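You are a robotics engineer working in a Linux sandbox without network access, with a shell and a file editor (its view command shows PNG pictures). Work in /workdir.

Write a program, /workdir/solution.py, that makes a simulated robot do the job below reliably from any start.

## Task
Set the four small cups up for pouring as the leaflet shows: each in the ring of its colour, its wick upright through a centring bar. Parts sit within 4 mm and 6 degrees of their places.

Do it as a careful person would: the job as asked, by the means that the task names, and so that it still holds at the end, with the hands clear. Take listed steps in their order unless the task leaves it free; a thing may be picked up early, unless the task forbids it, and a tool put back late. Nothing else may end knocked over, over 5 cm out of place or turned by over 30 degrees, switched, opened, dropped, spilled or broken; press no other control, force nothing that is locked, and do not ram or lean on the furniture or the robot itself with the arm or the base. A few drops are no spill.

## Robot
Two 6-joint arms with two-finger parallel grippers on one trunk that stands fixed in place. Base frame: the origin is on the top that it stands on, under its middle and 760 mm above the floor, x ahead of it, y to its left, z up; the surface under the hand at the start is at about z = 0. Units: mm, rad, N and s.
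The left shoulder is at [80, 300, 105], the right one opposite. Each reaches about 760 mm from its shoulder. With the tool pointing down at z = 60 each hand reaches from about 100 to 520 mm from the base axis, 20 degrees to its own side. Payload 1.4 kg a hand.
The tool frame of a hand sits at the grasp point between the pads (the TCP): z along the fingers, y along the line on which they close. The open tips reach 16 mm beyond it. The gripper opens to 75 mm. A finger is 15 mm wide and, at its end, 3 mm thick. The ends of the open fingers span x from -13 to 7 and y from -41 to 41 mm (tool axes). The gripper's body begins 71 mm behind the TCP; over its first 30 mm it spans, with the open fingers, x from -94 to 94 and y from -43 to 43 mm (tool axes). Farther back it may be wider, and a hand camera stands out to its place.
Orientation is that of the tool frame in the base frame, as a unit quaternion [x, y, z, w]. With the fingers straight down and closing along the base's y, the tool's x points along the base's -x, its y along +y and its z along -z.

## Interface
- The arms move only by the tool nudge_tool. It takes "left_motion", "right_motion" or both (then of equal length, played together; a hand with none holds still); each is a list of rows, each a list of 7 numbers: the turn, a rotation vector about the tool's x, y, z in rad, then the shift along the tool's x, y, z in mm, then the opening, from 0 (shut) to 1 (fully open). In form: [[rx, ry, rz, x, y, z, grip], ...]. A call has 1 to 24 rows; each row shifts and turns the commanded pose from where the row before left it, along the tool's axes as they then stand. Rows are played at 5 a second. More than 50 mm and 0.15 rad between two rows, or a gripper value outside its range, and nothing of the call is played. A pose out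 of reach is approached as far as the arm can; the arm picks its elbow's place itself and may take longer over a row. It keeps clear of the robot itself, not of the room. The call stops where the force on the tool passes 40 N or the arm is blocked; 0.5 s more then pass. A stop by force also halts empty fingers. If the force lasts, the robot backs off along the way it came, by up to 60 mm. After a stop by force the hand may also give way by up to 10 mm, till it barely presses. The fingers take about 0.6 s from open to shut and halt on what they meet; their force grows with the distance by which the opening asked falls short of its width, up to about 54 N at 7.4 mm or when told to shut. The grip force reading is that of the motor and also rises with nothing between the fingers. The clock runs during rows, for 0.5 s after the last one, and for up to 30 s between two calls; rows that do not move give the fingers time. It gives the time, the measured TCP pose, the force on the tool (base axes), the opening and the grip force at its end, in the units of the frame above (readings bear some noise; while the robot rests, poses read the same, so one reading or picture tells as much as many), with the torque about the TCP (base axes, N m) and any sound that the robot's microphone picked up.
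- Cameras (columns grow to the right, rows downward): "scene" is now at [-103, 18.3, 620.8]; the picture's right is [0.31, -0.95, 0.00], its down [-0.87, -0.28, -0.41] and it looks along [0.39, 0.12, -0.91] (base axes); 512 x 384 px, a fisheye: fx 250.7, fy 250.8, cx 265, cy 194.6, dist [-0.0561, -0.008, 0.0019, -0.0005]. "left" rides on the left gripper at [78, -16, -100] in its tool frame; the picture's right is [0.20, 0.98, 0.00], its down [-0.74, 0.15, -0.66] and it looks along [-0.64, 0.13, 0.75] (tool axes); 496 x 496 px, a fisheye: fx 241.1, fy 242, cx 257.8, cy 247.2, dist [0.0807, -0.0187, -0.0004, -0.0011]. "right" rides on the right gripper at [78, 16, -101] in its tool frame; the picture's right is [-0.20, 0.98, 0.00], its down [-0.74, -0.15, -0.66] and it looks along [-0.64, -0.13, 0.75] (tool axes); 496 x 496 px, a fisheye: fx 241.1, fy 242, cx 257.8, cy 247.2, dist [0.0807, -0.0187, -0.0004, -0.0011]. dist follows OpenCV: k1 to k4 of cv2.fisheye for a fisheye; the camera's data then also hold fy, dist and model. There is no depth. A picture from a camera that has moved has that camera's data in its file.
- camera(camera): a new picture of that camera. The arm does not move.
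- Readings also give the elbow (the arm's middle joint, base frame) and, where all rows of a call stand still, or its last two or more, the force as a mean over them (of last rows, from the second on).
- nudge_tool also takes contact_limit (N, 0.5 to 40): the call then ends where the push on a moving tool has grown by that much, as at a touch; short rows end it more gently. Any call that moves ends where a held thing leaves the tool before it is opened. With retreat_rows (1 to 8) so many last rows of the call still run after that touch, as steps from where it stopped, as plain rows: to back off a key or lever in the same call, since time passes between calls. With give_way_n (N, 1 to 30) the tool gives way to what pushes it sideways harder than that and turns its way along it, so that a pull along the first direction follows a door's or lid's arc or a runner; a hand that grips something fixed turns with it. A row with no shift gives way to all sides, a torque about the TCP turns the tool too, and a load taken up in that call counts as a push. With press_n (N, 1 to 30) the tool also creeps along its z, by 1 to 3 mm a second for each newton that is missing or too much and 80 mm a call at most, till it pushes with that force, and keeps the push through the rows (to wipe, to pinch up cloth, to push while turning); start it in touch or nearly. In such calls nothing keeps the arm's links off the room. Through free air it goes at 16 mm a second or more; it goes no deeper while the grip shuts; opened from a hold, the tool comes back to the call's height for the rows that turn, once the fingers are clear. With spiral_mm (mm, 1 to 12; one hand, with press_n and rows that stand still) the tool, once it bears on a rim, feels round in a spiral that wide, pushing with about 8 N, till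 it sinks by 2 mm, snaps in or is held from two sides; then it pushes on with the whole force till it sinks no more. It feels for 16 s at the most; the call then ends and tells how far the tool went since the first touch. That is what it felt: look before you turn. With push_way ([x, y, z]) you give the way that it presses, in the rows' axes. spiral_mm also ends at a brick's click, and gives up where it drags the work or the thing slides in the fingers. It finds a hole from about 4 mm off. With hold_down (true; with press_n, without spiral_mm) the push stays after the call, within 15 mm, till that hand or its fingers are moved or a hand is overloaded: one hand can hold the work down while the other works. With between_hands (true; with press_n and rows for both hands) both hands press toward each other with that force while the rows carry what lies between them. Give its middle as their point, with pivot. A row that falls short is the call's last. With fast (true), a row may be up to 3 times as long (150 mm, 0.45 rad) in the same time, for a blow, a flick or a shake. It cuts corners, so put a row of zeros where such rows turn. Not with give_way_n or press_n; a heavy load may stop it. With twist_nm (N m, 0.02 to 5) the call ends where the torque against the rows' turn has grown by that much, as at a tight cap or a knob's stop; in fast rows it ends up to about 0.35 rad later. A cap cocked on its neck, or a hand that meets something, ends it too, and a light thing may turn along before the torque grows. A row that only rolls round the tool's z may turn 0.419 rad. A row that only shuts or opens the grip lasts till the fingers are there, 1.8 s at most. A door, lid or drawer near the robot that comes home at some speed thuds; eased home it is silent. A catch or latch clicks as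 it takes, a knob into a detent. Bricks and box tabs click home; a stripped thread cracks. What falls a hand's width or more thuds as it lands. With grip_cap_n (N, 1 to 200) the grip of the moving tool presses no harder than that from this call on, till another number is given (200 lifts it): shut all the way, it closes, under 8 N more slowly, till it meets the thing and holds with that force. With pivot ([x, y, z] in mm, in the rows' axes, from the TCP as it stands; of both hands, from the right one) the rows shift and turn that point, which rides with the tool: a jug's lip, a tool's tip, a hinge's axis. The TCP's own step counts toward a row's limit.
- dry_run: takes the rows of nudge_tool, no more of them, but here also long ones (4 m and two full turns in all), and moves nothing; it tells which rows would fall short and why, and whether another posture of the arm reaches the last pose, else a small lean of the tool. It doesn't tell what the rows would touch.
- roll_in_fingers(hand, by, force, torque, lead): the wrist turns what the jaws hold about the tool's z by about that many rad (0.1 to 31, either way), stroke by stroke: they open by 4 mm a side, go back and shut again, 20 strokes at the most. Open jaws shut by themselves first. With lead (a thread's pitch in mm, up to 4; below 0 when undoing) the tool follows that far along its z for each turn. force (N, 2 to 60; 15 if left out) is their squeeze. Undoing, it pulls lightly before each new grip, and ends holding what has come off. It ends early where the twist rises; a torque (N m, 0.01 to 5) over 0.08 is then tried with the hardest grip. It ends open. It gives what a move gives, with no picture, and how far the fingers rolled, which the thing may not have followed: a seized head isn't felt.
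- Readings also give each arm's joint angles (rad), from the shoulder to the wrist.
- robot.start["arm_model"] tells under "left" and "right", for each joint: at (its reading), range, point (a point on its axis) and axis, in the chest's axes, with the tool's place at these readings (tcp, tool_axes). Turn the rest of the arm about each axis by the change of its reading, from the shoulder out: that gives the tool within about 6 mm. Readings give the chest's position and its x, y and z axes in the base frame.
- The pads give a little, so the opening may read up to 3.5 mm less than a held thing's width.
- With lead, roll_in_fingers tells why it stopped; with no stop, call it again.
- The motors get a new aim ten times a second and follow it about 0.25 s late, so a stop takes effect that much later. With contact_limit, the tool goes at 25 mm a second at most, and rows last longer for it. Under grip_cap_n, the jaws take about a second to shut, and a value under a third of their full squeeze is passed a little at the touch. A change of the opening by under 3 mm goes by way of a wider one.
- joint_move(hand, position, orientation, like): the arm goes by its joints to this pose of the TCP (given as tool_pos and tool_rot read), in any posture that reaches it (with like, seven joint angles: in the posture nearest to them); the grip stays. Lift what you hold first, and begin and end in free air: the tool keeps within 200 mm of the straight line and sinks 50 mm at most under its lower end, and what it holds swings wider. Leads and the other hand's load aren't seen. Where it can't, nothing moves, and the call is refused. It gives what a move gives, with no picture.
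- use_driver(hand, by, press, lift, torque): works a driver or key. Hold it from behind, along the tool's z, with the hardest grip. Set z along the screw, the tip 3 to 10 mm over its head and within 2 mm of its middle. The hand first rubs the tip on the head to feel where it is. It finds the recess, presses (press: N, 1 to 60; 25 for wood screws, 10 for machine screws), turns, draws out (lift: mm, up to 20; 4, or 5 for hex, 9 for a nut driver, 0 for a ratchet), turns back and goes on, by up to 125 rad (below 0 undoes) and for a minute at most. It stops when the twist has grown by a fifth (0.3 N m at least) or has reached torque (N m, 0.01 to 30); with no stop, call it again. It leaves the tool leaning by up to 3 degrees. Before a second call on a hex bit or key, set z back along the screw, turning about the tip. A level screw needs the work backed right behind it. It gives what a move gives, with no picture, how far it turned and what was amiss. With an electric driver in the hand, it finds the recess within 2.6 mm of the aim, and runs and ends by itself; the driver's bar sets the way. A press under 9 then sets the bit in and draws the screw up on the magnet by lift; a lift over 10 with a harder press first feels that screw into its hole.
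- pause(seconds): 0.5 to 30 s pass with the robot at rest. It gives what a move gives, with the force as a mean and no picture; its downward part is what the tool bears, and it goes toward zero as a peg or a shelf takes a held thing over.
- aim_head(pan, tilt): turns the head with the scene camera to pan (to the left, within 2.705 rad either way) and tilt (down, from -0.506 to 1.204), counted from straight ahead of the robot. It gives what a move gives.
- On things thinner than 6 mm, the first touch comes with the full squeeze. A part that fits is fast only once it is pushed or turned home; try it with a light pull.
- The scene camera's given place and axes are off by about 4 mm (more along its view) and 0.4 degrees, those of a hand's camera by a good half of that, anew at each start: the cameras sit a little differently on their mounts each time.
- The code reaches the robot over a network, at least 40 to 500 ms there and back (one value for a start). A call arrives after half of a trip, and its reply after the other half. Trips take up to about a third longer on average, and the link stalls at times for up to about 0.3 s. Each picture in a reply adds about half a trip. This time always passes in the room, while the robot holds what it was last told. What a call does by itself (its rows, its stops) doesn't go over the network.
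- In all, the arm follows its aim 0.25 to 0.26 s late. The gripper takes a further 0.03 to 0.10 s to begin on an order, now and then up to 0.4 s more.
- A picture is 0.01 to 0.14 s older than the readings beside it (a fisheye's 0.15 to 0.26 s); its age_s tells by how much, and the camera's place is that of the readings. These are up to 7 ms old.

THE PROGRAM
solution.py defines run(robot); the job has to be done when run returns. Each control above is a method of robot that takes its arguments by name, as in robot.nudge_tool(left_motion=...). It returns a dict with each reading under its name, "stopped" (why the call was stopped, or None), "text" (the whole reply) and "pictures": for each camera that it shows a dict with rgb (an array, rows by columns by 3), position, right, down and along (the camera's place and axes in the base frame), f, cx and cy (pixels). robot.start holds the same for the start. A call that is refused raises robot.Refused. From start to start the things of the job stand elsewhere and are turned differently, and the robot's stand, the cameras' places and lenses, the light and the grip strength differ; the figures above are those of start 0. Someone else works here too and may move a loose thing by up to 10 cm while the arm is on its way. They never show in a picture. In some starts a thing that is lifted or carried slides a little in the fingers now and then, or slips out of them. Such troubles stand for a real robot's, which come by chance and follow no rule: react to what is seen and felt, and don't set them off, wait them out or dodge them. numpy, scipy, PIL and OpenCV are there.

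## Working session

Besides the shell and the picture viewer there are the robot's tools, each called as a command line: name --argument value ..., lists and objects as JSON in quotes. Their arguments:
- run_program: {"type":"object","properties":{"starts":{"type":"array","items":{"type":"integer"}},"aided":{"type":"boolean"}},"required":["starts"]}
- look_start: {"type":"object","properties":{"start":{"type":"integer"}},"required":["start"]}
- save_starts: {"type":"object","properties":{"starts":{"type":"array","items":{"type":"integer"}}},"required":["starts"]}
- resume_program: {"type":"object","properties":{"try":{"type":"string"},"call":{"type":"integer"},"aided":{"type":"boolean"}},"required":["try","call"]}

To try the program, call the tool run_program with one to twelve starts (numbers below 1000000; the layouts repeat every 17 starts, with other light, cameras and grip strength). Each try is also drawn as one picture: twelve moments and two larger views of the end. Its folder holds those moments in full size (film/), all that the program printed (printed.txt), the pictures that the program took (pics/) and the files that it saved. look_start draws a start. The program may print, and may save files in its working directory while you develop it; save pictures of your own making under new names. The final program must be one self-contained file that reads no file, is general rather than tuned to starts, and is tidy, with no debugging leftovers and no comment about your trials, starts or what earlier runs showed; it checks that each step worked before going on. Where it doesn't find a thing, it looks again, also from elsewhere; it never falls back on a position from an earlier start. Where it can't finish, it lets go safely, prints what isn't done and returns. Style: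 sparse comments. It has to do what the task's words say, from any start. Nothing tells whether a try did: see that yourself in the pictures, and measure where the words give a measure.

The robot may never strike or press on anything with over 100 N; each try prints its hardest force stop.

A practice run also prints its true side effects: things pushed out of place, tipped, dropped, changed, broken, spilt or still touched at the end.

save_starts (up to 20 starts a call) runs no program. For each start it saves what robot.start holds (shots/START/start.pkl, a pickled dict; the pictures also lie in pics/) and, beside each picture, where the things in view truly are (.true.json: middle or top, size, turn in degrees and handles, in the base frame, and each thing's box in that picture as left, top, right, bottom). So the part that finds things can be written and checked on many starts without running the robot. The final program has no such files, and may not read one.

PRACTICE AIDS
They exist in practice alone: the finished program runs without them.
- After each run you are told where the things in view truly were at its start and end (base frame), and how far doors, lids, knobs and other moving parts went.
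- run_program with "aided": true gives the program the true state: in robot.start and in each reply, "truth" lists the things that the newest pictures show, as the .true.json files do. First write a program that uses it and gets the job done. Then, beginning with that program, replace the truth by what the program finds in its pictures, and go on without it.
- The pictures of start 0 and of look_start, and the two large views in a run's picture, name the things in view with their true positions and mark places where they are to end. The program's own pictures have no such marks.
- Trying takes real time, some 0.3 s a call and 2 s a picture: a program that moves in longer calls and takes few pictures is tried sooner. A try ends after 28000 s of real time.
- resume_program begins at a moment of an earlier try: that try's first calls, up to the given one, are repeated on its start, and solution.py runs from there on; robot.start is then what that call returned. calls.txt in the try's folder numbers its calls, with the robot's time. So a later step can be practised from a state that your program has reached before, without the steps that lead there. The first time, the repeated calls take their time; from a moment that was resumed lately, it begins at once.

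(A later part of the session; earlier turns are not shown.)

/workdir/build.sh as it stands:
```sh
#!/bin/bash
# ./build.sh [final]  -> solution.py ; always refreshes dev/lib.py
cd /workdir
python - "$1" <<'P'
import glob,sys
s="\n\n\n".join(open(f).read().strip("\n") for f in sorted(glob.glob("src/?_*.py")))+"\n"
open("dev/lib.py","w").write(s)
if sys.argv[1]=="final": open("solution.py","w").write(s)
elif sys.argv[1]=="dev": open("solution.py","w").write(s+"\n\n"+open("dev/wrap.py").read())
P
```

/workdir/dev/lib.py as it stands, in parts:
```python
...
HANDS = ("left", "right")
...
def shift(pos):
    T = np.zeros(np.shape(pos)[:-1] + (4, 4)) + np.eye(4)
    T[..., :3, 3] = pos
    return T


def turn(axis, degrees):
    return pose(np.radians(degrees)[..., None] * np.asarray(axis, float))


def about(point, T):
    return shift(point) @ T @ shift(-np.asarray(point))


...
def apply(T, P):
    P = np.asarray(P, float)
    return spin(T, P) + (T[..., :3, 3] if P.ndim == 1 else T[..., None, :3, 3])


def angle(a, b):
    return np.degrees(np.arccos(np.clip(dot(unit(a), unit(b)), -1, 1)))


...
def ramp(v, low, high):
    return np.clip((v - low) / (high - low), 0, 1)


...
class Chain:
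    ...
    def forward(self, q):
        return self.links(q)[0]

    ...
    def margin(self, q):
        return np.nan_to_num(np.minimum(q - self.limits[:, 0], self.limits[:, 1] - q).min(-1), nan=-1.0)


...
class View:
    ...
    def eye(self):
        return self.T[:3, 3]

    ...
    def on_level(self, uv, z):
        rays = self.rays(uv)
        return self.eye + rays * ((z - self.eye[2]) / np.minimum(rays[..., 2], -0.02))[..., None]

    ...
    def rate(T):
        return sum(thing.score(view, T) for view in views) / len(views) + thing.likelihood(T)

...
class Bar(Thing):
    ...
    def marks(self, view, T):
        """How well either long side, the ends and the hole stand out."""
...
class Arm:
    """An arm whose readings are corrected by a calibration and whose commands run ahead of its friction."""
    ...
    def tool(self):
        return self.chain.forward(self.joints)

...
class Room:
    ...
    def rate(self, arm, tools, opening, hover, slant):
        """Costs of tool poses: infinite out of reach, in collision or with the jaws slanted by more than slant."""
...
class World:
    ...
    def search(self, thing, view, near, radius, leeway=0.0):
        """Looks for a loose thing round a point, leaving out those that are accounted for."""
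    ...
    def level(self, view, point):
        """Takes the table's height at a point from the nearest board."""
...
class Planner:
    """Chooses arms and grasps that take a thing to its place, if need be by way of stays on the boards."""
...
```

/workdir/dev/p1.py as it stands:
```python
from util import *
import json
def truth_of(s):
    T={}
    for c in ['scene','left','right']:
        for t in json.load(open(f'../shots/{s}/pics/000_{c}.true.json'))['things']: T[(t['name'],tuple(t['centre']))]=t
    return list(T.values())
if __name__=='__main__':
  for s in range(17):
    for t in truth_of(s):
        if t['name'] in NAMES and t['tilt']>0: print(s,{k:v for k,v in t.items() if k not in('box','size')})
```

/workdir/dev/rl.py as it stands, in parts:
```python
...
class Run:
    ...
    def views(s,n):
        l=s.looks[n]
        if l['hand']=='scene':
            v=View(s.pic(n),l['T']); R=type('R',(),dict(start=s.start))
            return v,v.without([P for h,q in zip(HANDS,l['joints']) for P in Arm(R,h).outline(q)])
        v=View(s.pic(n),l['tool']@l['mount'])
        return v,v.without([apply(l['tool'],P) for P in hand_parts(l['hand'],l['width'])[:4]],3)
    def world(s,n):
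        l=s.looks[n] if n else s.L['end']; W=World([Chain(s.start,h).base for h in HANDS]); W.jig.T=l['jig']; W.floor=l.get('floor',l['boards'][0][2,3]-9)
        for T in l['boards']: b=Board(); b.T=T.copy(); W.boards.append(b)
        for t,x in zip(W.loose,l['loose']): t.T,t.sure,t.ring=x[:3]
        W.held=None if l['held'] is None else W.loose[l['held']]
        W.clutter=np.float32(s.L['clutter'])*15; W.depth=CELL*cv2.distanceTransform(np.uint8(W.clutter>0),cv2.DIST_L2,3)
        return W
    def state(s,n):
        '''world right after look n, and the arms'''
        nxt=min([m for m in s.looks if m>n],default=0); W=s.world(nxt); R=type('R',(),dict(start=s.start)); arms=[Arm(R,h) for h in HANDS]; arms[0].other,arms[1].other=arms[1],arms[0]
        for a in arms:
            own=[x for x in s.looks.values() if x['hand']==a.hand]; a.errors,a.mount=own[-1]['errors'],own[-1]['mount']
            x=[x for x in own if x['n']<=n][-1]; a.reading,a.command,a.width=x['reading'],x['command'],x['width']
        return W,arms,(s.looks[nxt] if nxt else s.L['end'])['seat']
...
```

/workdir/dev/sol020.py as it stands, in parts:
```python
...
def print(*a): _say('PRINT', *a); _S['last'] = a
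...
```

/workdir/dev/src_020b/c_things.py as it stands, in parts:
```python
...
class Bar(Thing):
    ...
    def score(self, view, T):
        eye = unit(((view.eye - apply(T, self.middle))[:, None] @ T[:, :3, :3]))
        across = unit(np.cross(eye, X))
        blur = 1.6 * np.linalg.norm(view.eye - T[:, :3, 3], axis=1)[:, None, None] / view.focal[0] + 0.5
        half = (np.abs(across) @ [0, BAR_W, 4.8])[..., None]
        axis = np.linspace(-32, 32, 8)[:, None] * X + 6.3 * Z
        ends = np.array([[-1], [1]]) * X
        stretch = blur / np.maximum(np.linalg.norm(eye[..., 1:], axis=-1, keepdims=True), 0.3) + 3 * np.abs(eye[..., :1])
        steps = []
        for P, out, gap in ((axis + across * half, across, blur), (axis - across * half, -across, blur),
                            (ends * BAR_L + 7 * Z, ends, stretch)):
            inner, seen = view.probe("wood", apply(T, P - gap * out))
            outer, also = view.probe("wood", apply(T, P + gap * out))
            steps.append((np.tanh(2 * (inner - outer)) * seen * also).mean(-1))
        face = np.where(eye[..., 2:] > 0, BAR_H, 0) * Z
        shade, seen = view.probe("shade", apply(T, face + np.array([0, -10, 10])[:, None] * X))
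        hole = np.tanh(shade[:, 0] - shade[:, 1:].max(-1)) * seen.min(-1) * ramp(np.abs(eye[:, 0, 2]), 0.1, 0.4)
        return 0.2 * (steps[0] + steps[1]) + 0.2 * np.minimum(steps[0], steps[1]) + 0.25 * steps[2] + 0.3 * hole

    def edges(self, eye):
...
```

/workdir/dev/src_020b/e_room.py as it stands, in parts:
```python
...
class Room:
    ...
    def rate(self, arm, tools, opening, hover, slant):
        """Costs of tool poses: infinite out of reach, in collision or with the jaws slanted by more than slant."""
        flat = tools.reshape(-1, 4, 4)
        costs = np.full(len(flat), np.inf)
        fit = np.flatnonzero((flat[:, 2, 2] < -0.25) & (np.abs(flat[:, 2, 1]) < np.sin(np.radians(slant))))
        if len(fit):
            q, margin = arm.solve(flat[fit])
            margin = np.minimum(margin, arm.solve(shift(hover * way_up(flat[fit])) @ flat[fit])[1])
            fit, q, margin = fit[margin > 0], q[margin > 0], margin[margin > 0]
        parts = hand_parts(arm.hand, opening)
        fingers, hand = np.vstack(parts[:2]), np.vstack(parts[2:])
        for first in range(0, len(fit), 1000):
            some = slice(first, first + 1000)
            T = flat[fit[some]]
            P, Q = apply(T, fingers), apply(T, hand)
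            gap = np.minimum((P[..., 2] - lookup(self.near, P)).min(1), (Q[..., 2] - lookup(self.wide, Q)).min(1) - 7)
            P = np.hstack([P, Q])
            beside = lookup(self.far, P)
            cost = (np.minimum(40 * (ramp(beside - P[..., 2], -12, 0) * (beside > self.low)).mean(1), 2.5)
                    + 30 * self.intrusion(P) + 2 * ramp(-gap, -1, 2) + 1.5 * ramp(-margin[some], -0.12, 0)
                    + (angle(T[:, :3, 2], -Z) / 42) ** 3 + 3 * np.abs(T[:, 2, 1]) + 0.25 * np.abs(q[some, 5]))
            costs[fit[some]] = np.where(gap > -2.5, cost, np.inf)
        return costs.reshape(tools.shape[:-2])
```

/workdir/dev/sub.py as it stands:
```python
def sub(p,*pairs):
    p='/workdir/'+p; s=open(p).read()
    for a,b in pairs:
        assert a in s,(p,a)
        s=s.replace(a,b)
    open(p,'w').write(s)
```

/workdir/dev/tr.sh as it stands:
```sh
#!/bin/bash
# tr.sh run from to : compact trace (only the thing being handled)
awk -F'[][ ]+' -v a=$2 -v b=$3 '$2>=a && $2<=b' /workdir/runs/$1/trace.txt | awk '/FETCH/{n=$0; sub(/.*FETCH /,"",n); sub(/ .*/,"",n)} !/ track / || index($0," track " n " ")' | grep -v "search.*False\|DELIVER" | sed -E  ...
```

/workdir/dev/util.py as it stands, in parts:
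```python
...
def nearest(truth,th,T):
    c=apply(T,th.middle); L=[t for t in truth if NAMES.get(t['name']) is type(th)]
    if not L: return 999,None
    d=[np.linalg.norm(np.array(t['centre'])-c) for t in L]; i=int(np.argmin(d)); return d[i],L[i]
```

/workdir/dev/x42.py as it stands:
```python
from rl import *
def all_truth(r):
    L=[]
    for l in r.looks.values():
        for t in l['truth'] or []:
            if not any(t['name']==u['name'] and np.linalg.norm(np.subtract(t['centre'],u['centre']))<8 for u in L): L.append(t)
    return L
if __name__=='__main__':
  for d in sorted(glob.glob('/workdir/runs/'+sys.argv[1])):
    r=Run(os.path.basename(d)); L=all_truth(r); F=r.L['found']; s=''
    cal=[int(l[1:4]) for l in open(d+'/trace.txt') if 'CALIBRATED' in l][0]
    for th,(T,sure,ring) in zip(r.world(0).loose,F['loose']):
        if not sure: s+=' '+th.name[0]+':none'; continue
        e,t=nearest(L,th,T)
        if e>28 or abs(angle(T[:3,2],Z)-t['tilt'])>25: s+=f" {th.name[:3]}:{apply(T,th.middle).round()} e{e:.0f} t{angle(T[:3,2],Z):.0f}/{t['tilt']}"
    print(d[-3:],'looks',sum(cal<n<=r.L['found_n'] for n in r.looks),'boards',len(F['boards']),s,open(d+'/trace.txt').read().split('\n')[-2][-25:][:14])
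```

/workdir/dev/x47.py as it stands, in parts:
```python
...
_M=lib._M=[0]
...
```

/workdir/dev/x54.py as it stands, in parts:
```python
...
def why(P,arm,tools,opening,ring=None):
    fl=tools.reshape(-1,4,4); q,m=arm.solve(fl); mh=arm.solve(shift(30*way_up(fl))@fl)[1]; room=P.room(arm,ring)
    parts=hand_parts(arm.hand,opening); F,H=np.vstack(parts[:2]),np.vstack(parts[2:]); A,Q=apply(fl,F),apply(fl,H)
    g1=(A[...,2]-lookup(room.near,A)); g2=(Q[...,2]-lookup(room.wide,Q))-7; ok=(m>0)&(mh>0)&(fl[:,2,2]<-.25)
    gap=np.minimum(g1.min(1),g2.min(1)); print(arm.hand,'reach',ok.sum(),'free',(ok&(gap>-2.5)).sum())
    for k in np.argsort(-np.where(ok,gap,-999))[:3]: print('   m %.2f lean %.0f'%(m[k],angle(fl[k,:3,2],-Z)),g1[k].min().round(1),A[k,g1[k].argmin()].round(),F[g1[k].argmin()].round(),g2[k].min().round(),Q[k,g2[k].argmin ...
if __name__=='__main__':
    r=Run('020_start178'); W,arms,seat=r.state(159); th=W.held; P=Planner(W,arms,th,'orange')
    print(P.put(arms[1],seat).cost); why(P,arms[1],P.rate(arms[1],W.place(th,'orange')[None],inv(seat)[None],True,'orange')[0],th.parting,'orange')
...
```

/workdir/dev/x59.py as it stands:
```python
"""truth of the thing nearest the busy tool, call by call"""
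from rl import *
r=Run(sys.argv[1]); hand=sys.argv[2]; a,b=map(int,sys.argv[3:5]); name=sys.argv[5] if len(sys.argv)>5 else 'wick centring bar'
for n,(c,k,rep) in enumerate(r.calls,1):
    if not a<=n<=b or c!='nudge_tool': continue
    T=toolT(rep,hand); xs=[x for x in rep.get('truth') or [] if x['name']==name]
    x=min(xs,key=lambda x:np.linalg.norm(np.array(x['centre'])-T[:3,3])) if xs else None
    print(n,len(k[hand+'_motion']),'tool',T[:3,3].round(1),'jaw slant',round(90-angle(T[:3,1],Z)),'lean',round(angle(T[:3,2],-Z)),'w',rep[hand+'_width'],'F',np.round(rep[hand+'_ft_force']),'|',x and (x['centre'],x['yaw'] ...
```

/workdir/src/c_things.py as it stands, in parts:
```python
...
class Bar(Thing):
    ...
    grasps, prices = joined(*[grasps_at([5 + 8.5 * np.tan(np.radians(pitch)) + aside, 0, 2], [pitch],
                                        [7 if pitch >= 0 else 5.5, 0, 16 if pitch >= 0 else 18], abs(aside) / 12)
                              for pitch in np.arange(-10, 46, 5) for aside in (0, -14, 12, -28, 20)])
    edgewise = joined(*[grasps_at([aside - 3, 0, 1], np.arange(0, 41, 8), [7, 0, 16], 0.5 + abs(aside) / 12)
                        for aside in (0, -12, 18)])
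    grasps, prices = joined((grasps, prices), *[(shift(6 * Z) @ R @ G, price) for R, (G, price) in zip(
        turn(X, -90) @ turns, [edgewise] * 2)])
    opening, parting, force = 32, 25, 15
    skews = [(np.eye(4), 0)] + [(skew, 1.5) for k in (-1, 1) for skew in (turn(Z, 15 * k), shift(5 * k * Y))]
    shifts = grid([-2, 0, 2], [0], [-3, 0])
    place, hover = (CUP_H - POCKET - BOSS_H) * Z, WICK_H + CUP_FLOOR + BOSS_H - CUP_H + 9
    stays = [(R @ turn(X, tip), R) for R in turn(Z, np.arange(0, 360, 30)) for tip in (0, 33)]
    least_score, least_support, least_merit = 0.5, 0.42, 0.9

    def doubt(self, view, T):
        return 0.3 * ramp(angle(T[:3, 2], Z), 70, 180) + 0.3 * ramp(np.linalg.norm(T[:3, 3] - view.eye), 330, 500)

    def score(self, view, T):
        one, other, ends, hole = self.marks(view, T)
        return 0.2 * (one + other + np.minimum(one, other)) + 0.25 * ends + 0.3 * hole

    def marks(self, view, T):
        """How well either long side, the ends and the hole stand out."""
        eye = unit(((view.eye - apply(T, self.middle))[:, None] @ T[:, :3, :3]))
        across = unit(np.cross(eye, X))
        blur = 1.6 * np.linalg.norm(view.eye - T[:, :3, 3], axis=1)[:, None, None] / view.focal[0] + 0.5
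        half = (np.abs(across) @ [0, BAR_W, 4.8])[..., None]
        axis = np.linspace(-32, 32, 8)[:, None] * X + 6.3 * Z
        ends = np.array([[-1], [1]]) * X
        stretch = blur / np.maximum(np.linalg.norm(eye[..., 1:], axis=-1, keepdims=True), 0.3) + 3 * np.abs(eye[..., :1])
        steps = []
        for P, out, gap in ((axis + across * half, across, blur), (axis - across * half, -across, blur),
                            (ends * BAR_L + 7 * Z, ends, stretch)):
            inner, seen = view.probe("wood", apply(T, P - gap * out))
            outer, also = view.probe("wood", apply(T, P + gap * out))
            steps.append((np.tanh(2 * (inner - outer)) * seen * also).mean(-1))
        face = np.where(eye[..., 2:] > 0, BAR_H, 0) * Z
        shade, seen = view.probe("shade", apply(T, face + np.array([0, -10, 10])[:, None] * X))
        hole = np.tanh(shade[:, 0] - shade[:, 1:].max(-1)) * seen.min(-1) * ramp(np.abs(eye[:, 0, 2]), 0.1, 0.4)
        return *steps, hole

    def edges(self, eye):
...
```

```bash
cd /workdir/dev; cat > x63.py <<'E'
"""light bar search bench"""
from x47 import *
from x47 import _M
def job(a):
    name,n=a; r=Run(name); L=all_truth(r); out=[]; W=r.world(n); v=r.views(n)[1]
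    for t in W.bars:
        if not t.ring: t.T,t.sure=None,False
    W.level(v,v.on_level(v.middle,0))
    for th in [b for b in W.bars if not b.sure]:
        if not W.search(th,v,v.eye,450,0.22): break
        e,t=nearest(r.looks[n]['truth'] if name<'020' and 0 else L,th,th.T); m=[float(x[0]) for x in th.marks(v,th.T[None])]
        out.append(dict(run=name,n=n,merit=_M[0],e=e,tt=t['tilt'],tilt=angle(th.T[:3,2],Z),d=np.linalg.norm(th.centre-v.eye),m=m,c=th.centre))
    return out
if __name__=='__main__':
    todo=[('020_start186',482),('020_start180',44),('020_start180',318),('020_start180',350),('020_start174',429),('020_start174',468),('020_start174',495),('020_start174',527)]
    for d in sorted(glob.glob('/workdir/runs/019*')):
        name=os.path.basename(d); r=Run(name); cal=[int(l[1:4]) for l in open(r.dir+'/trace.txt') if 'CALIBRATED' in l][0]
        todo+=[(name,n) for n in r.looks if n>cal and r.looks[n]['hand']!='scene'][:12:3]
    R=sum(Pool(2).map(job,todo,1),[]); pickle.dump(R,open('bars.pkl','wb'))
    for x in R: x['tp']=x['e']<32 and abs(x['tilt']-x['tt'])<20
    print(len(todo),'TP',len([x for x in R if x['tp']]),'merit',np.percentile([x['merit'] for x in R if x['tp']],[0,5,10,25,50]),'ends',np.percentile([x['m'][2] for x in R if x['tp']],[0,5,10,25,50]))
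    for x in sorted(R,key=lambda x:(x['tp'],-x['merit'])):
        if not x['tp'] or x['tt']>45: print('TP' if x['tp'] else 'FP',x['run'][-3:],x['n'],f"m{x['merit']:.2f} e{x['e']:.0f} t{x['tilt']:.0f}/{x['tt']} d{x['d']:.0f}",np.round(x['m'],2),x['c'].round())
E
time timeout 560 python x63.py
```

```text
55 TP 105 merit [0.78 0.89 0.94 1.06 1.21] ends [-0.14  0.46  0.49  0.68  0.83]
FP 115 50 m0.97 e18 t21/0 d484 [ 0.97  0.99  0.99 -0.  ] [  60. -144.    5.]
FP 102 49 m0.90 e150 t17/0 d401 [ 0.95  0.3   0.35 -0.01] [538. -17.  16.]
FP 108 56 m0.88 e365 t0/0 d428 [ 0.91  0.29  0.55 -0.15] [  41. -828.    3.]
FP 104 65 m0.85 e453 t87/0 d339 [ 0.96  0.89  0.47 -0.04] [  58. -556.   10.]
FP 111 42 m0.82 e12 t90/0 d424 [ 0.84  0.65  0.66 -0.04] [ 493. -563.    5.]
FP 116 69 m0.82 e69 t93/0 d356 [ 0.33  0.2  -0.31 -0.  ] [ 423. -224.   24.]
FP 115 50 m0.81 e162 t17/0 d478 [ 0.82  0.96  0.42 -0.02] [530.  47.  16.]
FP 109 66 m0.81 e43 t27/0 d412 [ 0.74  0.81  0.07 -0.  ] [ 434. -398.   19.]
FP 115 41 m0.81 e127 t20/0 d463 [ 0.95  0.35  0.37 -0.  ] [540. -11.   8.]
FP 111 42 m0.80 e104 t12/0 d482 [ 0.29  0.95  0.65 -0.03] [ 541. -355.    7.]
FP 116 41 m0.80 e95 t18/0 d487 [ 0.94  0.53  0.39 -0.  ] [532. -93.  12.]
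FP 109 42 m0.79 e127 t18/0 d476 [0.   0.94 0.23 0.  ] [ 529. -322.   14.]
FP 104 39 m0.79 e142 t16/0 d450 [ 0.95  0.28  0.49 -0.01] [523. -33.  12.]
FP 104 65 m0.78 e575 t96/0 d407 [ 0.45  0.69  0.99 -0.02] [ 160. -680.   20.]
FP 113 57 m0.77 e114 t90/0 d343 [ 0.94  0.23  0.9  -0.18] [520. -66.   6.]
FP 105 47 m0.77 e189 t86/0 d444 [ 0.95 -0.38  0.48 -0.  ] [545.  40.   3.]
FP 106 45 m0.77 e176 t90/0 d385 [ 0.95  0.34  0.95 -0.1 ] [ 505. -328.    4.]
FP 105 41 m0.75 e168 t91/0 d429 [ 0.89  0.34  0.03 -0.01] [527.  27.  11.]
FP 111 48 m0.72 e126 t91/0 d418 [ 0.95 -0.5   0.4  -0.  ] [ 563. -376.    8.]
FP 109 66 m0.72 e119 t18/0 d474 [ 0.33  0.91  0.11 -0.  ] [ 544. -337.   10.]
FP 102 49 m0.71 e135 t0/0 d439 [ 0.29  0.85  0.49 -0.07] [554.  56.   4.]
FP 117 43 m0.70 e75 t86/18 d473 [-0.43  0.94  0.35 -0.  ] [ 500. -407.   21.]
FP 117 55 m0.69 e16 t88/18 d475 [ 0.94  0.86 -0.11 -0.01] [ 436. -435.   18.]
TP 174 527 m1.23 e8 t87/90 d214 [ 1.    0.94  0.66 -0.  ] [289.  17.  21.]
TP 174 468 m1.22 e10 t85/90 d208 [ 0.88  1.    0.68 -0.  ] [350.  16.  23.]
TP 174 495 m1.16 e12 t84/90 d198 [ 1.    0.79  0.55 -0.  ] [349.  19.  23.]
TP 174 429 m1.16 e12 t87/90 d213 [0.92 0.62 0.54 0.  ] [ 333. -548.    8.]
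TP 180 318 m1.16 e7 t86/90 d199 [ 0.57  0.94  0.46 -0.  ] [461. -54.   2.]
TP 112 56 m1.14 e12 t89/90 d301 [ 0.93  0.91  0.93 -0.34] [467. -48.  12.]
TP 112 43 m1.07 e7 t90/90 d417 [ 0.87  0.97  0.94 -0.13] [461. -53.   3.]
TP 106 39 m1.04 e27 t81/90 d309 [ 0.88  0.43 -0.14 -0.  ] [ 348. -554.   -1.]
TP 180 44 m1.01 e10 t90/90 d288 [ 0.94  0.89  0.63 -0.4 ] [462. -49.   1.]
TP 106 45 m0.94 e15 t87/90 d380 [ 0.77  0.97  0.98 -0.43] [ 338. -555.    4.]
real	2m41.929s
user	5m13.050s
sys	0m7.996s
```

```bash
cd /workdir/dev; python - <<'E'
from sub import sub
sub('src/c_things.py',('''        one, other, ends, hole = self.marks(view, T)
        return 0.2 * (one + other + np.minimum(one, other)) + 0.25 * ends + 0.3 * hole

    def marks(self, view, T):
        """How well either long side, the ends and the hole stand out."""
''',''),("        return *steps, hole\n","        return 0.2 * (steps[0] + steps[1]) + 0.2 * np.minimum(steps[0], steps[1]) + 0.25 * steps[2] + 0.3 * hole\n"))
E
cd ..; ./build.sh; cd dev; cat > x64.py <<'E'
from x54 import *
def desc(p):
    if p.cost==np.inf: return 'none'
    return f'{p.arm.hand} c{p.cost:.1f} {p.tool[:3,3].round()} lean {angle(p.tool[:3,2],-Z):.0f} final {p.final}'
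def put(run,n,k,ring):
    W,arms,seat=Run(run).state(n); t=time.time(); print(run,n,'put',desc(Planner(W,arms,W.held,ring).put(arms[k],seat)),desc(Planner(W,arms,W.held,None).put(arms[k],seat)),round(time.time()-t))
def pick(run,n,k,ring):
    r=Run(run); W,arms,seat=r.state(n); th=W.loose[k]; W.held=None; t=time.time(); P=Planner(W,arms,th,ring); p=P.pick(); print(run,n,'pick',th.centre,round(angle(th.T[:3,2],Z)),desc(p),'moved by',(apply(p.outcome,th.middle)-th.centre).round(),round(time.time()-t)); return P,arms,th
if __name__=='__main__':
    put('020_start178',159,1,'orange'); put('020_start180',329,1,'orange')
    P,arms,th=pick('020_start186',499,9,'pink'); why(P,arms[1],P.rate(arms[1],th.T[None],th.grasps,False)[0],th.opening)
    P,arms,th=pick('020_start186',422,10,'pink'); why(P,arms[1],P.rate(arms[1],th.T[None],th.grasps,False)[0],th.opening)
    P,arms,th=pick('020_start186',457,10,None)
    P,arms,th=pick('020_start174',431,11,'blue')
E
timeout 500 python x64.py; ./tr.sh 020_start186 496 500
```

```text
020_start178 159 put right c0.3 [280. 166.  93.] lean 23 final True right c3.2 [ 351. -231.   84.] lean 23 final False 5
020_start180 329 put right c9.4 [276. -85.  24.] lean 57 final False right c8.6 [394. -80.  24.] lean 57 final False 21
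020_start186 499 pick [ 457.05 -230.06    1.89] 1 right c3.3 [ 462. -242.   14.] lean 1 final False moved by [ 5. -0. -0.] 0
right reach 111 free 0
   m 0.47 lean 5 -5.6 [ 440. -263.   -1.] [ -3. -16.  16.] 64.0 [ 435. -360.   76.]
   m 0.46 lean 5 -5.7 [ 440. -255.   -1.] [ -3. -16.  16.] 64.0 [ 435. -352.   76.]
   m 0.40 lean 5 -5.7 [ 441. -245.   -1.] [-3. 16. 16.] 66.0 [ 440. -185.   78.]
020_start186 422 pick [ 169.5  -246.99    8.31] 19 none moved by [ 0.  0. -0.] 17
right reach 0 free 0
   m -0.61 lean 25 -111.6 [ 101. -295.   28.] [-50. -33. -38.] -108.0 [  64. -334.   39.]
   m -0.60 lean 25 -107.5 [  96. -295.   32.] [-64. -36. -46.] -106.0 [  70. -321.   41.]
   m -0.65 lean 25 -117.1 [ 105. -299.   23.] [-42. -30. -30.] -110.0 [  59. -345.   37.]
020_start186 457 pick [197.83 -68.36  79.96] 90 right c11.2 [193. -47.  97.] lean 0 final False moved by [0. 0. 0.] 17
020_start174 431 pick [ 333.66 -547.87    8.97] 84 right c11.1 [ 336. -546.   27.] lean 10 final False moved by [0. 0. 0.] 20
[496 1589] level -5.9 sup 0.56 seen 0.37
[496 1589] search bar2 True at [228.4 -111.6 87. ] tilt 95 yaw -88 | err [35.4 -40.6 7. ] tt 90
[496 1589] FETCH bar1 -> pink right c3.8 [464.5 -236. 16.6] lean 10 j6 100 j7 100 m0.28 at [465. -225.4 3.7] tilt 0 yaw -93 | err [5. 4.6 -2.3] tt 0
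[499 1601] level -3.9 sup 0.79 seen 0.85
[499 1601] track bar1 True sup 0.64 seen 1.00 at [457. -230.1 1.9] tilt 1 yaw -92 | err [-3. -0.1 -4.1] tt 0
[499 1601] PRINT the hand finds no way in
[499 1601] RECOVER <run_path>.Setback: the hand finds no way in
[500 1634] FETCH bar2 -> pink left c9.3 [226.9 -111.4 104.8] lean 15 j6 90 j7 -18 m0.33 at [228.4 -111.6 87. ] tilt 95 yaw -88 | err [35.4 -40.6 7. ] tt 90
```

```bash
cd /workdir/dev; python - <<'E'
from sub import sub
sub('src/c_things.py',('''    skews = [(np.eye(4), 0)] + [(skew, 1.5) for k in (-1, 1) for skew in (turn(Z, 15 * k), shift(5 * k * Y))]
''','''    skews = [(np.eye(4), 0)] + [pair for k in (-1, 1) for pair in (
        (turn(Z, 15 * k), 1.5), (shift(5 * k * Y), 1.5), (about(12 * Z, turn(X, 12 * k)), 4))]
'''))
E
cd ..; ./build.sh; cd dev; python - <<'E'
from x64 import *
pick('020_start186',422,10,'pink')
E
./tr.sh 020_start174 57 114 170 | grep -v " level\| jig "; python x59.py 020_start174 left 74 100 'small casting cup'
```

```text
020_start186 422 pick [ 169.5  -246.99    8.31] 19 left c10.6 [ 176. -229.   23.] lean 36 final False moved by [-2.  1. -0.] 18
[57 204] search bar3 True at [569.3 -49.8 11.9] tilt 22 yaw 21 | err [75.3 454.2 5.9] tt 0
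[57 204] FETCH pink cup -> pink left c4.2 [400. 255. 28.1] lean 44 j6 54 j7 72 m0.25 at [399.2 241.3 25.2] tilt 86 yaw 95 | err [-7.8 7.3 -0.8] tt 85
[60 216] track pink cup True sup 0.83 seen 1.00 at [395.1 242.5 24.5] tilt 85 yaw 94 | err [-11.9 8.5 -1.5] tt 85
[62 219] track pink cup True sup 0.81 seen 0.96 at [394.3 243.3 24.6] tilt 85 yaw 94 | err [-12.7 9.3 -1.4] tt 85
[62 219] approached left c4.3 [394.5 256.9 27.9] lean 42 j6 55 j7 75 m0.30
[65 226] aimed [0.1 0.3 0.9]
[72 238] aimed [0.9 -4.4 9.8]
[73 241] grip 0 w 47.7 f 4.5
[75 244] feel sup 0.73 0.25 0.38 0.39 w 47.7 seat [29.8 1.6 34.4] z [-71.5 -1.6 -69.9] at [409.7 244.7 72.8] tilt 86 yaw 166 | err [-12.3 8.7 -2.2] tt 85
[78 255] feel sup 0.74 0.19 0.15 0.23 w 47.7 seat [29.2 1.9 34.4] z [-70.5 -2.8 -70.8] at [204.5 -264.3 105. ] tilt 0 yaw -114 | err [5.5 1.7 -1. ] tt 0
[80 258] feel sup 0.64 0.14 0.18 0.18 w 47.7 seat [29.1 1.9 34.3] z [-70.2 -2.8 -71.1] at [201.3 -254. 60.9] tilt 2 yaw -115 | err [6.3 2. 0.9] tt 3
[80 258] approached left c1.5 [205.1 -256. 56.2] lean 45 j6 59 j7 -36 m0.19 final=True
[86 268] aimed [1. 0.2 2.8]
[87 271] PRINT the pink cup has met something on its way down
[87 271] RECOVER <run_path>.Setback: the pink cup has met something on its way down
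[89 273] feel sup 0.17 0.10 0.13 0.18 w 47.6 seat [29.1 1.9 34.3] z [-70.2 -2.8 -71.1] at [204. -267.6 76. ] tilt 3 yaw -116 | err [5. -5.6 -4. ] tt 13
[91 276] feel sup 0.17 0.11 0.14 0.14 w 47.6 seat [29.1 1.9 34.3] z [-70.2 -2.8 -71.1] at [207.9 -257.4 117.7] tilt 0 yaw -115 | err [7.9 -4.4 -4.3] tt 16
[93 280] feel sup 0.16 0.13 0.13 0.16 w 47.6 seat [29.1 1.9 34.3] z [-70.2 -2.8 -71.1] at [200.8 -253.5 63.7] tilt 2 yaw -115 | err [4.8 -4.5 -3.3] tt 17
[93 280] approached left c1.6 [202.7 -256.6 56.7] lean 45 j6 59 j7 -36 m0.17 final=True
[99 288] aimed [0.6 -0.9 2.7]
[100 291] PRINT the pink cup has met something on its way down
[100 291] RECOVER <run_path>.Setback: the pink cup has met something on its way down
[102 293] feel sup 0.15 0.20 0.03 0.22 w 47.6 seat [29.1 1.9 34.3] z [-70.2 -2.8 -71.1] at [201.1 -263. 70.5] tilt 1 yaw -116 | err [6.1 -8. -8.5] tt 25
[105 325] feel sup 0.16 0.14 0.14 0.08 w 47.6 seat [29.1 1.9 34.3] z [-70.2 -2.8 -71.1] at [328.7 130.3 108.2] tilt 81 yaw 14 | err [-15.3 4.3 -11.8] tt 105
[107 329] feel sup 0.13 0.34 0.11 0.10 w 47.6 seat [29.1 1.9 34.3] z [-70.2 -2.8 -71.1] at [323.5 130.8 61.2] tilt 83 yaw 55 | err [-17.5 4.8 -10.8] tt 106
[107 329] approached left c4.3 [336.3 137.8 39.9] lean 38 j6 59 j7 49 m0.23
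[109 333] aimed [-0.8 0.3 -0.8]
[110 336] aimed [-0.8 -0.2 1.1]
[111 338] grip 51 w 74.5 f 0.1
[113 341] grip 75 w 74.5 f 0.0
[114 341] track pink cup True sup 0.86 seen 1.00 at [330. 126.1 33.3] tilt 85 yaw 49 | err [-9. 8.1 -0.7] tt 84
[114 341] FETCH pink cup -> pink left c2.5 [338.3 136.9 36.7] lean 40 j6 56 j7 54 m0.29 at [330. 126.1 33.3] tilt 85 yaw 49 | err [-9. 8.1 -0.7] tt 84
74 9 tool [421.4 249.8  81.5] jaw slant 11 lean 42 w 47.7 F [-0.  0. -3.] | ([422.0, 236.0, 75.0], -4.0, 85)
76 24 tool [394.5 -20.5 112.1] jaw slant -38 lean 38 w 47.7 F [-5.  2. -1.] | ([387.0, -18.0, 97.0], -178.0, 54)
77 19 tool [ 191.8 -274.4  134.6] jaw slant 0 lean 49 w 47.7 F [-1.  4. -0.] | ([199.0, -266.0, 106.0], 101.0, 0)
79 7 tool [ 190.8 -264.6   90.7] jaw slant -2 lean 48 w 47.7 F [  4. -10.   1.] | ([194.0, -256.0, 60.0], 100.0, 3)
81 4 tool [ 193.6 -271.5  107.3] jaw slant 1 lean 49 w 47.7 F [-0.  1. -3.] | ([201.0, -263.0, 76.0], 101.0, 1)
82 4 tool [ 188.6 -267.2   85.9] jaw slant -1 lean 48 w 47.5 F [ 1. -2.  2.] | ([198.0, -257.0, 58.0], 101.0, 2)
83 4 tool [ 191.8 -267.3  102.5] jaw slant 0 lean 48 w 47.8 F [ 1. -1. -2.] | ([200.0, -258.0, 73.0], 101.0, 2)
84 3 tool [ 190.  -272.   100.1] jaw slant 0 lean 49 w 47.8 F [-3.  7. -1.] | ([199.0, -263.0, 72.0], 101.0, 2)
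85 3 tool [ 193.3 -270.8  100.5] jaw slant 0 lean 49 w 47.8 F [-3.  3. -2.] | ([198.0, -263.0, 72.0], 100.0, 1)
86 3 tool [ 196.  -269.2  104.9] jaw slant 1 lean 49 w 47.8 F [-3.  8. -3.] | ([201.0, -262.0, 77.0], 101.0, 2)
87 10 tool [ 193.7 -275.7   79.4] jaw slant 1 lean 51 w 47.7 F [-0. -0.  4.] | ([199.0, -262.0, 55.0], 105.0, 12)
88 7 tool [ 194.1 -276.2  105.2] jaw slant 1 lean 51 w 47.6 F [-6.  9. -3.] | ([199.0, -263.0, 80.0], 105.0, 13)
90 10 tool [ 196.  -267.1  146.5] jaw slant 0 lean 48 w 47.6 F [-4.  7. -3.] | ([200.0, -253.0, 122.0], 106.0, 16)
92 9 tool [ 188.9 -264.8   93. ] jaw slant -1 lean 47 w 47.6 F [ 5. -9.  1.] | ([196.0, -249.0, 67.0], 105.0, 17)
94 4 tool [ 191.4 -270.1  104.3] jaw slant 1 lean 49 w 47.6 F [ 1. -1. -2.] | ([198.0, -255.0, 77.0], 105.0, 15)
95 3 tool [ 187.7 -269.8   98.3] jaw slant 0 lean 48 w 47.6 F [-3.  9. -3.] | ([196.0, -254.0, 74.0], 105.0, 16)
96 3 tool [ 191.3 -269.   101. ] jaw slant 0 lean 49 w 47.6 F [ 1. -4. -1.] | ([195.0, -254.0, 74.0], 105.0, 16)
97 3 tool [ 192.  -268.    99.5] jaw slant 0 lean 48 w 47.6 F [ 4. -9.  1.] | ([196.0, -253.0, 73.0], 105.0, 16)
98 3 tool [ 188.9 -273.6  109.3] jaw slant 1 lean 49 w 47.6 F [ 2. -3. -1.] | ([196.0, -258.0, 82.0], 105.0, 14)
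99 3 tool [ 192.2 -270.6  105.1] jaw slant 0 lean 49 w 47.6 F [ 2. -6.  2.] | ([196.0, -256.0, 79.0], 105.0, 15)
100 11 tool [ 190.3 -274.6   75.1] jaw slant 1 lean 50 w 47.6 F [ 0. -0.  4.] | ([196.0, -258.0, 55.0], 109.0, 23)
```

```bash
cd /workdir/dev; cat > x65.py <<'E'
from rl import *
rows=[]
for d in sorted(glob.glob('/workdir/runs/020*')+glob.glob('/workdir/runs/017*')):
    r=Run(os.path.basename(d)); R=type('R',(),dict(start=r.start)); A={h:Arm(R,h) for h in HANDS}; prev={}
    for n,h,cmd,rd,gains,aim,mot in r.L.get('moves',[]):
        if aim is None: continue
        a=A[h]; T,G=a.chain.forward(mot),a.chain.forward(aim); P=prev.get(h); prev[h]=T
        if P is None: continue
        step=np.linalg.norm((G-P)[:3,3]); e=apply(T,[0,0,30])-apply(G,[0,0,30])
        rows.append((np.linalg.norm((G[:3,3]-a.chain.base)[:2]),step,np.linalg.norm(e[:2]),abs(e[2]),angle(G[:3,2],-Z),np.degrees(aim[2])))
R=np.array(rows)
for lo,hi in ((0,8),(8,120)):
  print('step',lo,hi)
  for a in range(150,650,50):
    S=R[(R[:,0]>=a)&(R[:,0]<a+50)&(R[:,1]>=lo)&(R[:,1]<hi)]
    if len(S): print(a,len(S),'xy',np.percentile(S[:,2],[50,80,95]).round(1),'z',np.percentile(S[:,3],[50,80,95]).round(1))
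E
python x65.py
```

```text
step 0 8
150 116 xy [1.7 2.5 3.3] z [0.5 1.1 1.5]
200 145 xy [1.4 2.3 5.2] z [0.6 1.2 2.6]
250 201 xy [1.2 1.8 2.5] z [0.5 1.2 2.1]
300 213 xy [1.4 2.2 3.2] z [0.9 1.7 3.3]
350 135 xy [1.3 2.1 3.4] z [1.1 2.  3.6]
400 217 xy [1.6 2.5 3.3] z [1.  2.2 4.2]
450 159 xy [1.5 2.6 4.3] z [1.5 3.1 4.5]
500 99 xy [1.3 2.5 3.5] z [1.5 3.7 7.1]
550 16 xy [1.4 3.  3.4] z [2.1 3.9 8.5]
step 8 120
150 151 xy [ 1.6  3.  13.6] z [0.9 1.8 3.8]
200 245 xy [1.5 2.4 4.3] z [0.8 1.8 3. ]
250 281 xy [1.4 2.4 3.5] z [0.9 1.7 3.9]
300 255 xy [1.6 2.5 4.2] z [1.  2.1 5.3]
350 172 xy [1.6 2.8 3.9] z [1.2 2.9 4.5]
400 208 xy [1.6 2.9 4.2] z [1.4 3.  5.5]
450 152 xy [1.9 3.3 5.6] z [1.9 3.6 7.1]
500 76 xy [2.  3.8 5.3] z [2.1 4.2 7.8]
550 16 xy [3.2 5.5 6.9] z [4.  6.6 9.7]
```

```bash
cd /workdir/dev; python - <<'E'
from sub import sub
sub('src/e_room.py',('''            cost = (np.minimum(40''','''            reach = np.linalg.norm((T[:, :3, 3] - arm.chain.base)[:, :2], axis=1)
            cost = (np.minimum(40'''),
('''2 * ramp(-gap, -1, 2) + 1.5 * ramp(-margin[some], -0.12, 0)
''','''2 * ramp(-gap, -1, 2)
                    + 1.5 * (ramp(-margin[some], -0.12, 0) + ramp(reach, 500, 600))
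'''))
E
cd ..; ./build.sh dev; cd dev; head -30 mock.py
```

```text
from util import *
from p1 import truth_of
import os
lib.LEAD*=1e-4; lib.GIVE*=0
class Robot:
    class Refused(Exception): pass
    def __init__(s,n):
        s.start=pickle.load(open(f'../shots/{n}/start.pkl','rb')); s.state=dict(s.start); s.K={h:Chain(s.start,h) for h in HANDS}
        s.T={h:s.K[h].forward(np.array(s.start[h+'_joint angles'])[JOINTS]) for h in HANDS}; s.t=0; s.calls=0; s.pics=0; s.w=5
    def nudge_tool(s,left_motion=None,right_motion=None,**k):
        h='left' if left_motion else 'right'; rows=left_motion or right_motion; s.calls+=1; s.t+=len(rows)*.2+.8
        assert len(rows)<=24
        for r in rows:
            assert np.linalg.norm(r[:3])<=.15 and np.linalg.norm(r[3:6])<=50 and 0<=r[6]<=1
            s.T[h]=s.T[h]@pose(r[:3],r[3:6]); q=s.K[h].inverse(s.T[h])
            if s.K[h].margin(q)<-.01: print('   LIMIT',h,q)
        s.state[h+'_joint angles']=np.insert(q,2,0); s.state[h+'_width']=max(r[6]*75,s.w); s.state['stopped']=None; s.state['text']=''
        return dict(s.state)
    def aim_head(s,**k): pass
    def camera(s,camera): s.pics+=1; return s.start
def truth_all(n):
    L=truth_of(n); f=f'../runs/007_start{n}/log.pkl'; scene=None
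    if os.path.exists(f):
        D=pickle.load(open(f,'rb')); seen={(t['name'],tuple(t['centre'])) for t in L}
        for e in D['log']:
            for t in e.get('truth') or []:
                if not any(t['name']==u['name'] and np.linalg.norm(np.subtract(t['centre'],u['centre']))<8 for u in L): L.append(t)
        e=[e for e in D['log'] if e['tag']=='scene'][1]
        scene=View(e['p'],camT(e['p'])).without([P for h in HANDS for P in Arm(type('R',(),dict(start=D['start'])),h).outline(e['qs'][h])])
    return L,scene
```

```bash
cd /workdir/dev; (timeout 280 python mock.py 4 2>&1 | tail -12 | cut -c1-200) & (timeout 280 python mock.py 2 2>&1 | tail -12 | cut -c1-200); wait; python -m pyflakes lib.py 2>/dev/null | head; cp ../solution.py sol021.py
```

```text
 wick  ->or tilt  0 c 0.9 r [ 279. -199.   90.] r241 lean25 j6 88 j7 -5 m0.37 => FINAL c0.5 r [288. 159.  95.] r513 lean25 j6 88 j7 -5 m0.46
      views [(44, -119, 193), (65, 176, 265)]
 wick  ->pi tilt  0 c 0.3 r [ 341. -198.   90.] r299 lean10 j6 91 j7 5 m0.47 => FINAL c0.1 r [186.  78.  95.] r398 lean10 j6 90 j7 2 m0.33
      views [(32, -121, 207), (60, -57, 244)]
 wick  ->bl tilt  0 c 0.4 r [ 400. -198.   90.] r355 lean15 j6 90 j7 2 m0.54 => FINAL c0.1 r [279.  67.  95.] r427 lean15 j6 91 j7 5 m0.40
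      views [(35, -135, 203), (63, -63, 258)]
 bar   ->gr tilt  0 c 0.5 l [213. -75.  28.] r405 lean0 j6 90 j7 80 m0.40 => FINAL c0.2 l [194. 159.  87.] r195 lean0 j6 90 j7 -41 m0.32
 bar   ->or tilt  0 c 1.3 r [ 437. -144.   29.] r409 lean30 j6 112 j7 44 m0.89 => FINAL c0.8 r [289. 169.  88.] r522 lean30 j6 79 j7 -19 m0.60
 bar   ->pi tilt  0 c 0.5 l [  61. -111.   20.] r411 lean20 j6 82 j7 -23 m0.15 => FINAL c0.3 l [184.  68.  88.] r263 lean20 j6 78 j7 -35 m0.59
 bar   ->bl tilt  0 c 0.3 r [ 515. -225.   20.] r461 lean15 j6 98 j7 32 m0.54 => FINAL c0.1 r [280.  77.  88.] r437 lean15 j6 84 j7 -24 m0.38
all cups, wicks and bars are in place
sim 572s calls 206 pics 87 cpu 47
      views [(28, -158, 211), (59, -96, 237)]
 wick  ->pi tilt  0 c 0.4 r [ 341. -498.   90.] r344 lean10 j6 89 j7 -5 m0.43 => FINAL c0.2 r [ 197. -262.   95.] r142 lean10 j6 94 j7 25 m0.31
      views [(32, 158, 207), (61, 67, 258)]
 wick  ->bl tilt  0 c 0.3 r [ 401. -498.   90.] r394 lean10 j6 90 j7 -0 m0.36 => FINAL c0.1 r [ 291. -256.   95.] r235 lean10 j6 89 j7 -7 m0.45
      views [(32, -172, 207), (62, 99, 266)]
 bar   ->gr tilt 16 c 0.4 r [ 188. -460.   22.] r205 lean11 j6 97 j7 -41 m0.51 => FINAL c0.2 r [ 191. -156.   87.] r194 lean5 j6 87 j7 -40 m0.36
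 bar   ->or tilt 90 c 9.1 r [ 325. -555.   26.] r367 lean8 j6 85 j7 -35 m0.57 => stay tilt0 c8.2 r [ 267. -509.   33.] r294 lean57 j6 147 j7 10 m0.50
 bar   ->or tilt  0 c 0.3 r [ 268. -527.   28.] r308 lean5 j6 91 j7 -15 m0.41 => FINAL c0.2 r [ 285. -151.   88.] r269 lean5 j6 94 j7 -50 m0.28
 bar   ->pi tilt  0 c 0.8 r [  74. -523.   19.] r224 lean5 j6 88 j7 -27 m0.45 => FINAL c0.3 r [ 196. -250.   87.] r145 lean5 j6 86 j7 -62 m0.14
 bar   ->bl tilt  0 c 1.4 r [ 499. -511.   20.] r487 lean25 j6 103 j7 29 m0.75 => FINAL c0.6 r [ 290. -248.   88.] r236 lean25 j6 65 j7 -87 m0.32
all cups, wicks and bars are in place
sim 647s calls 232 pics 93 cpu 97
```

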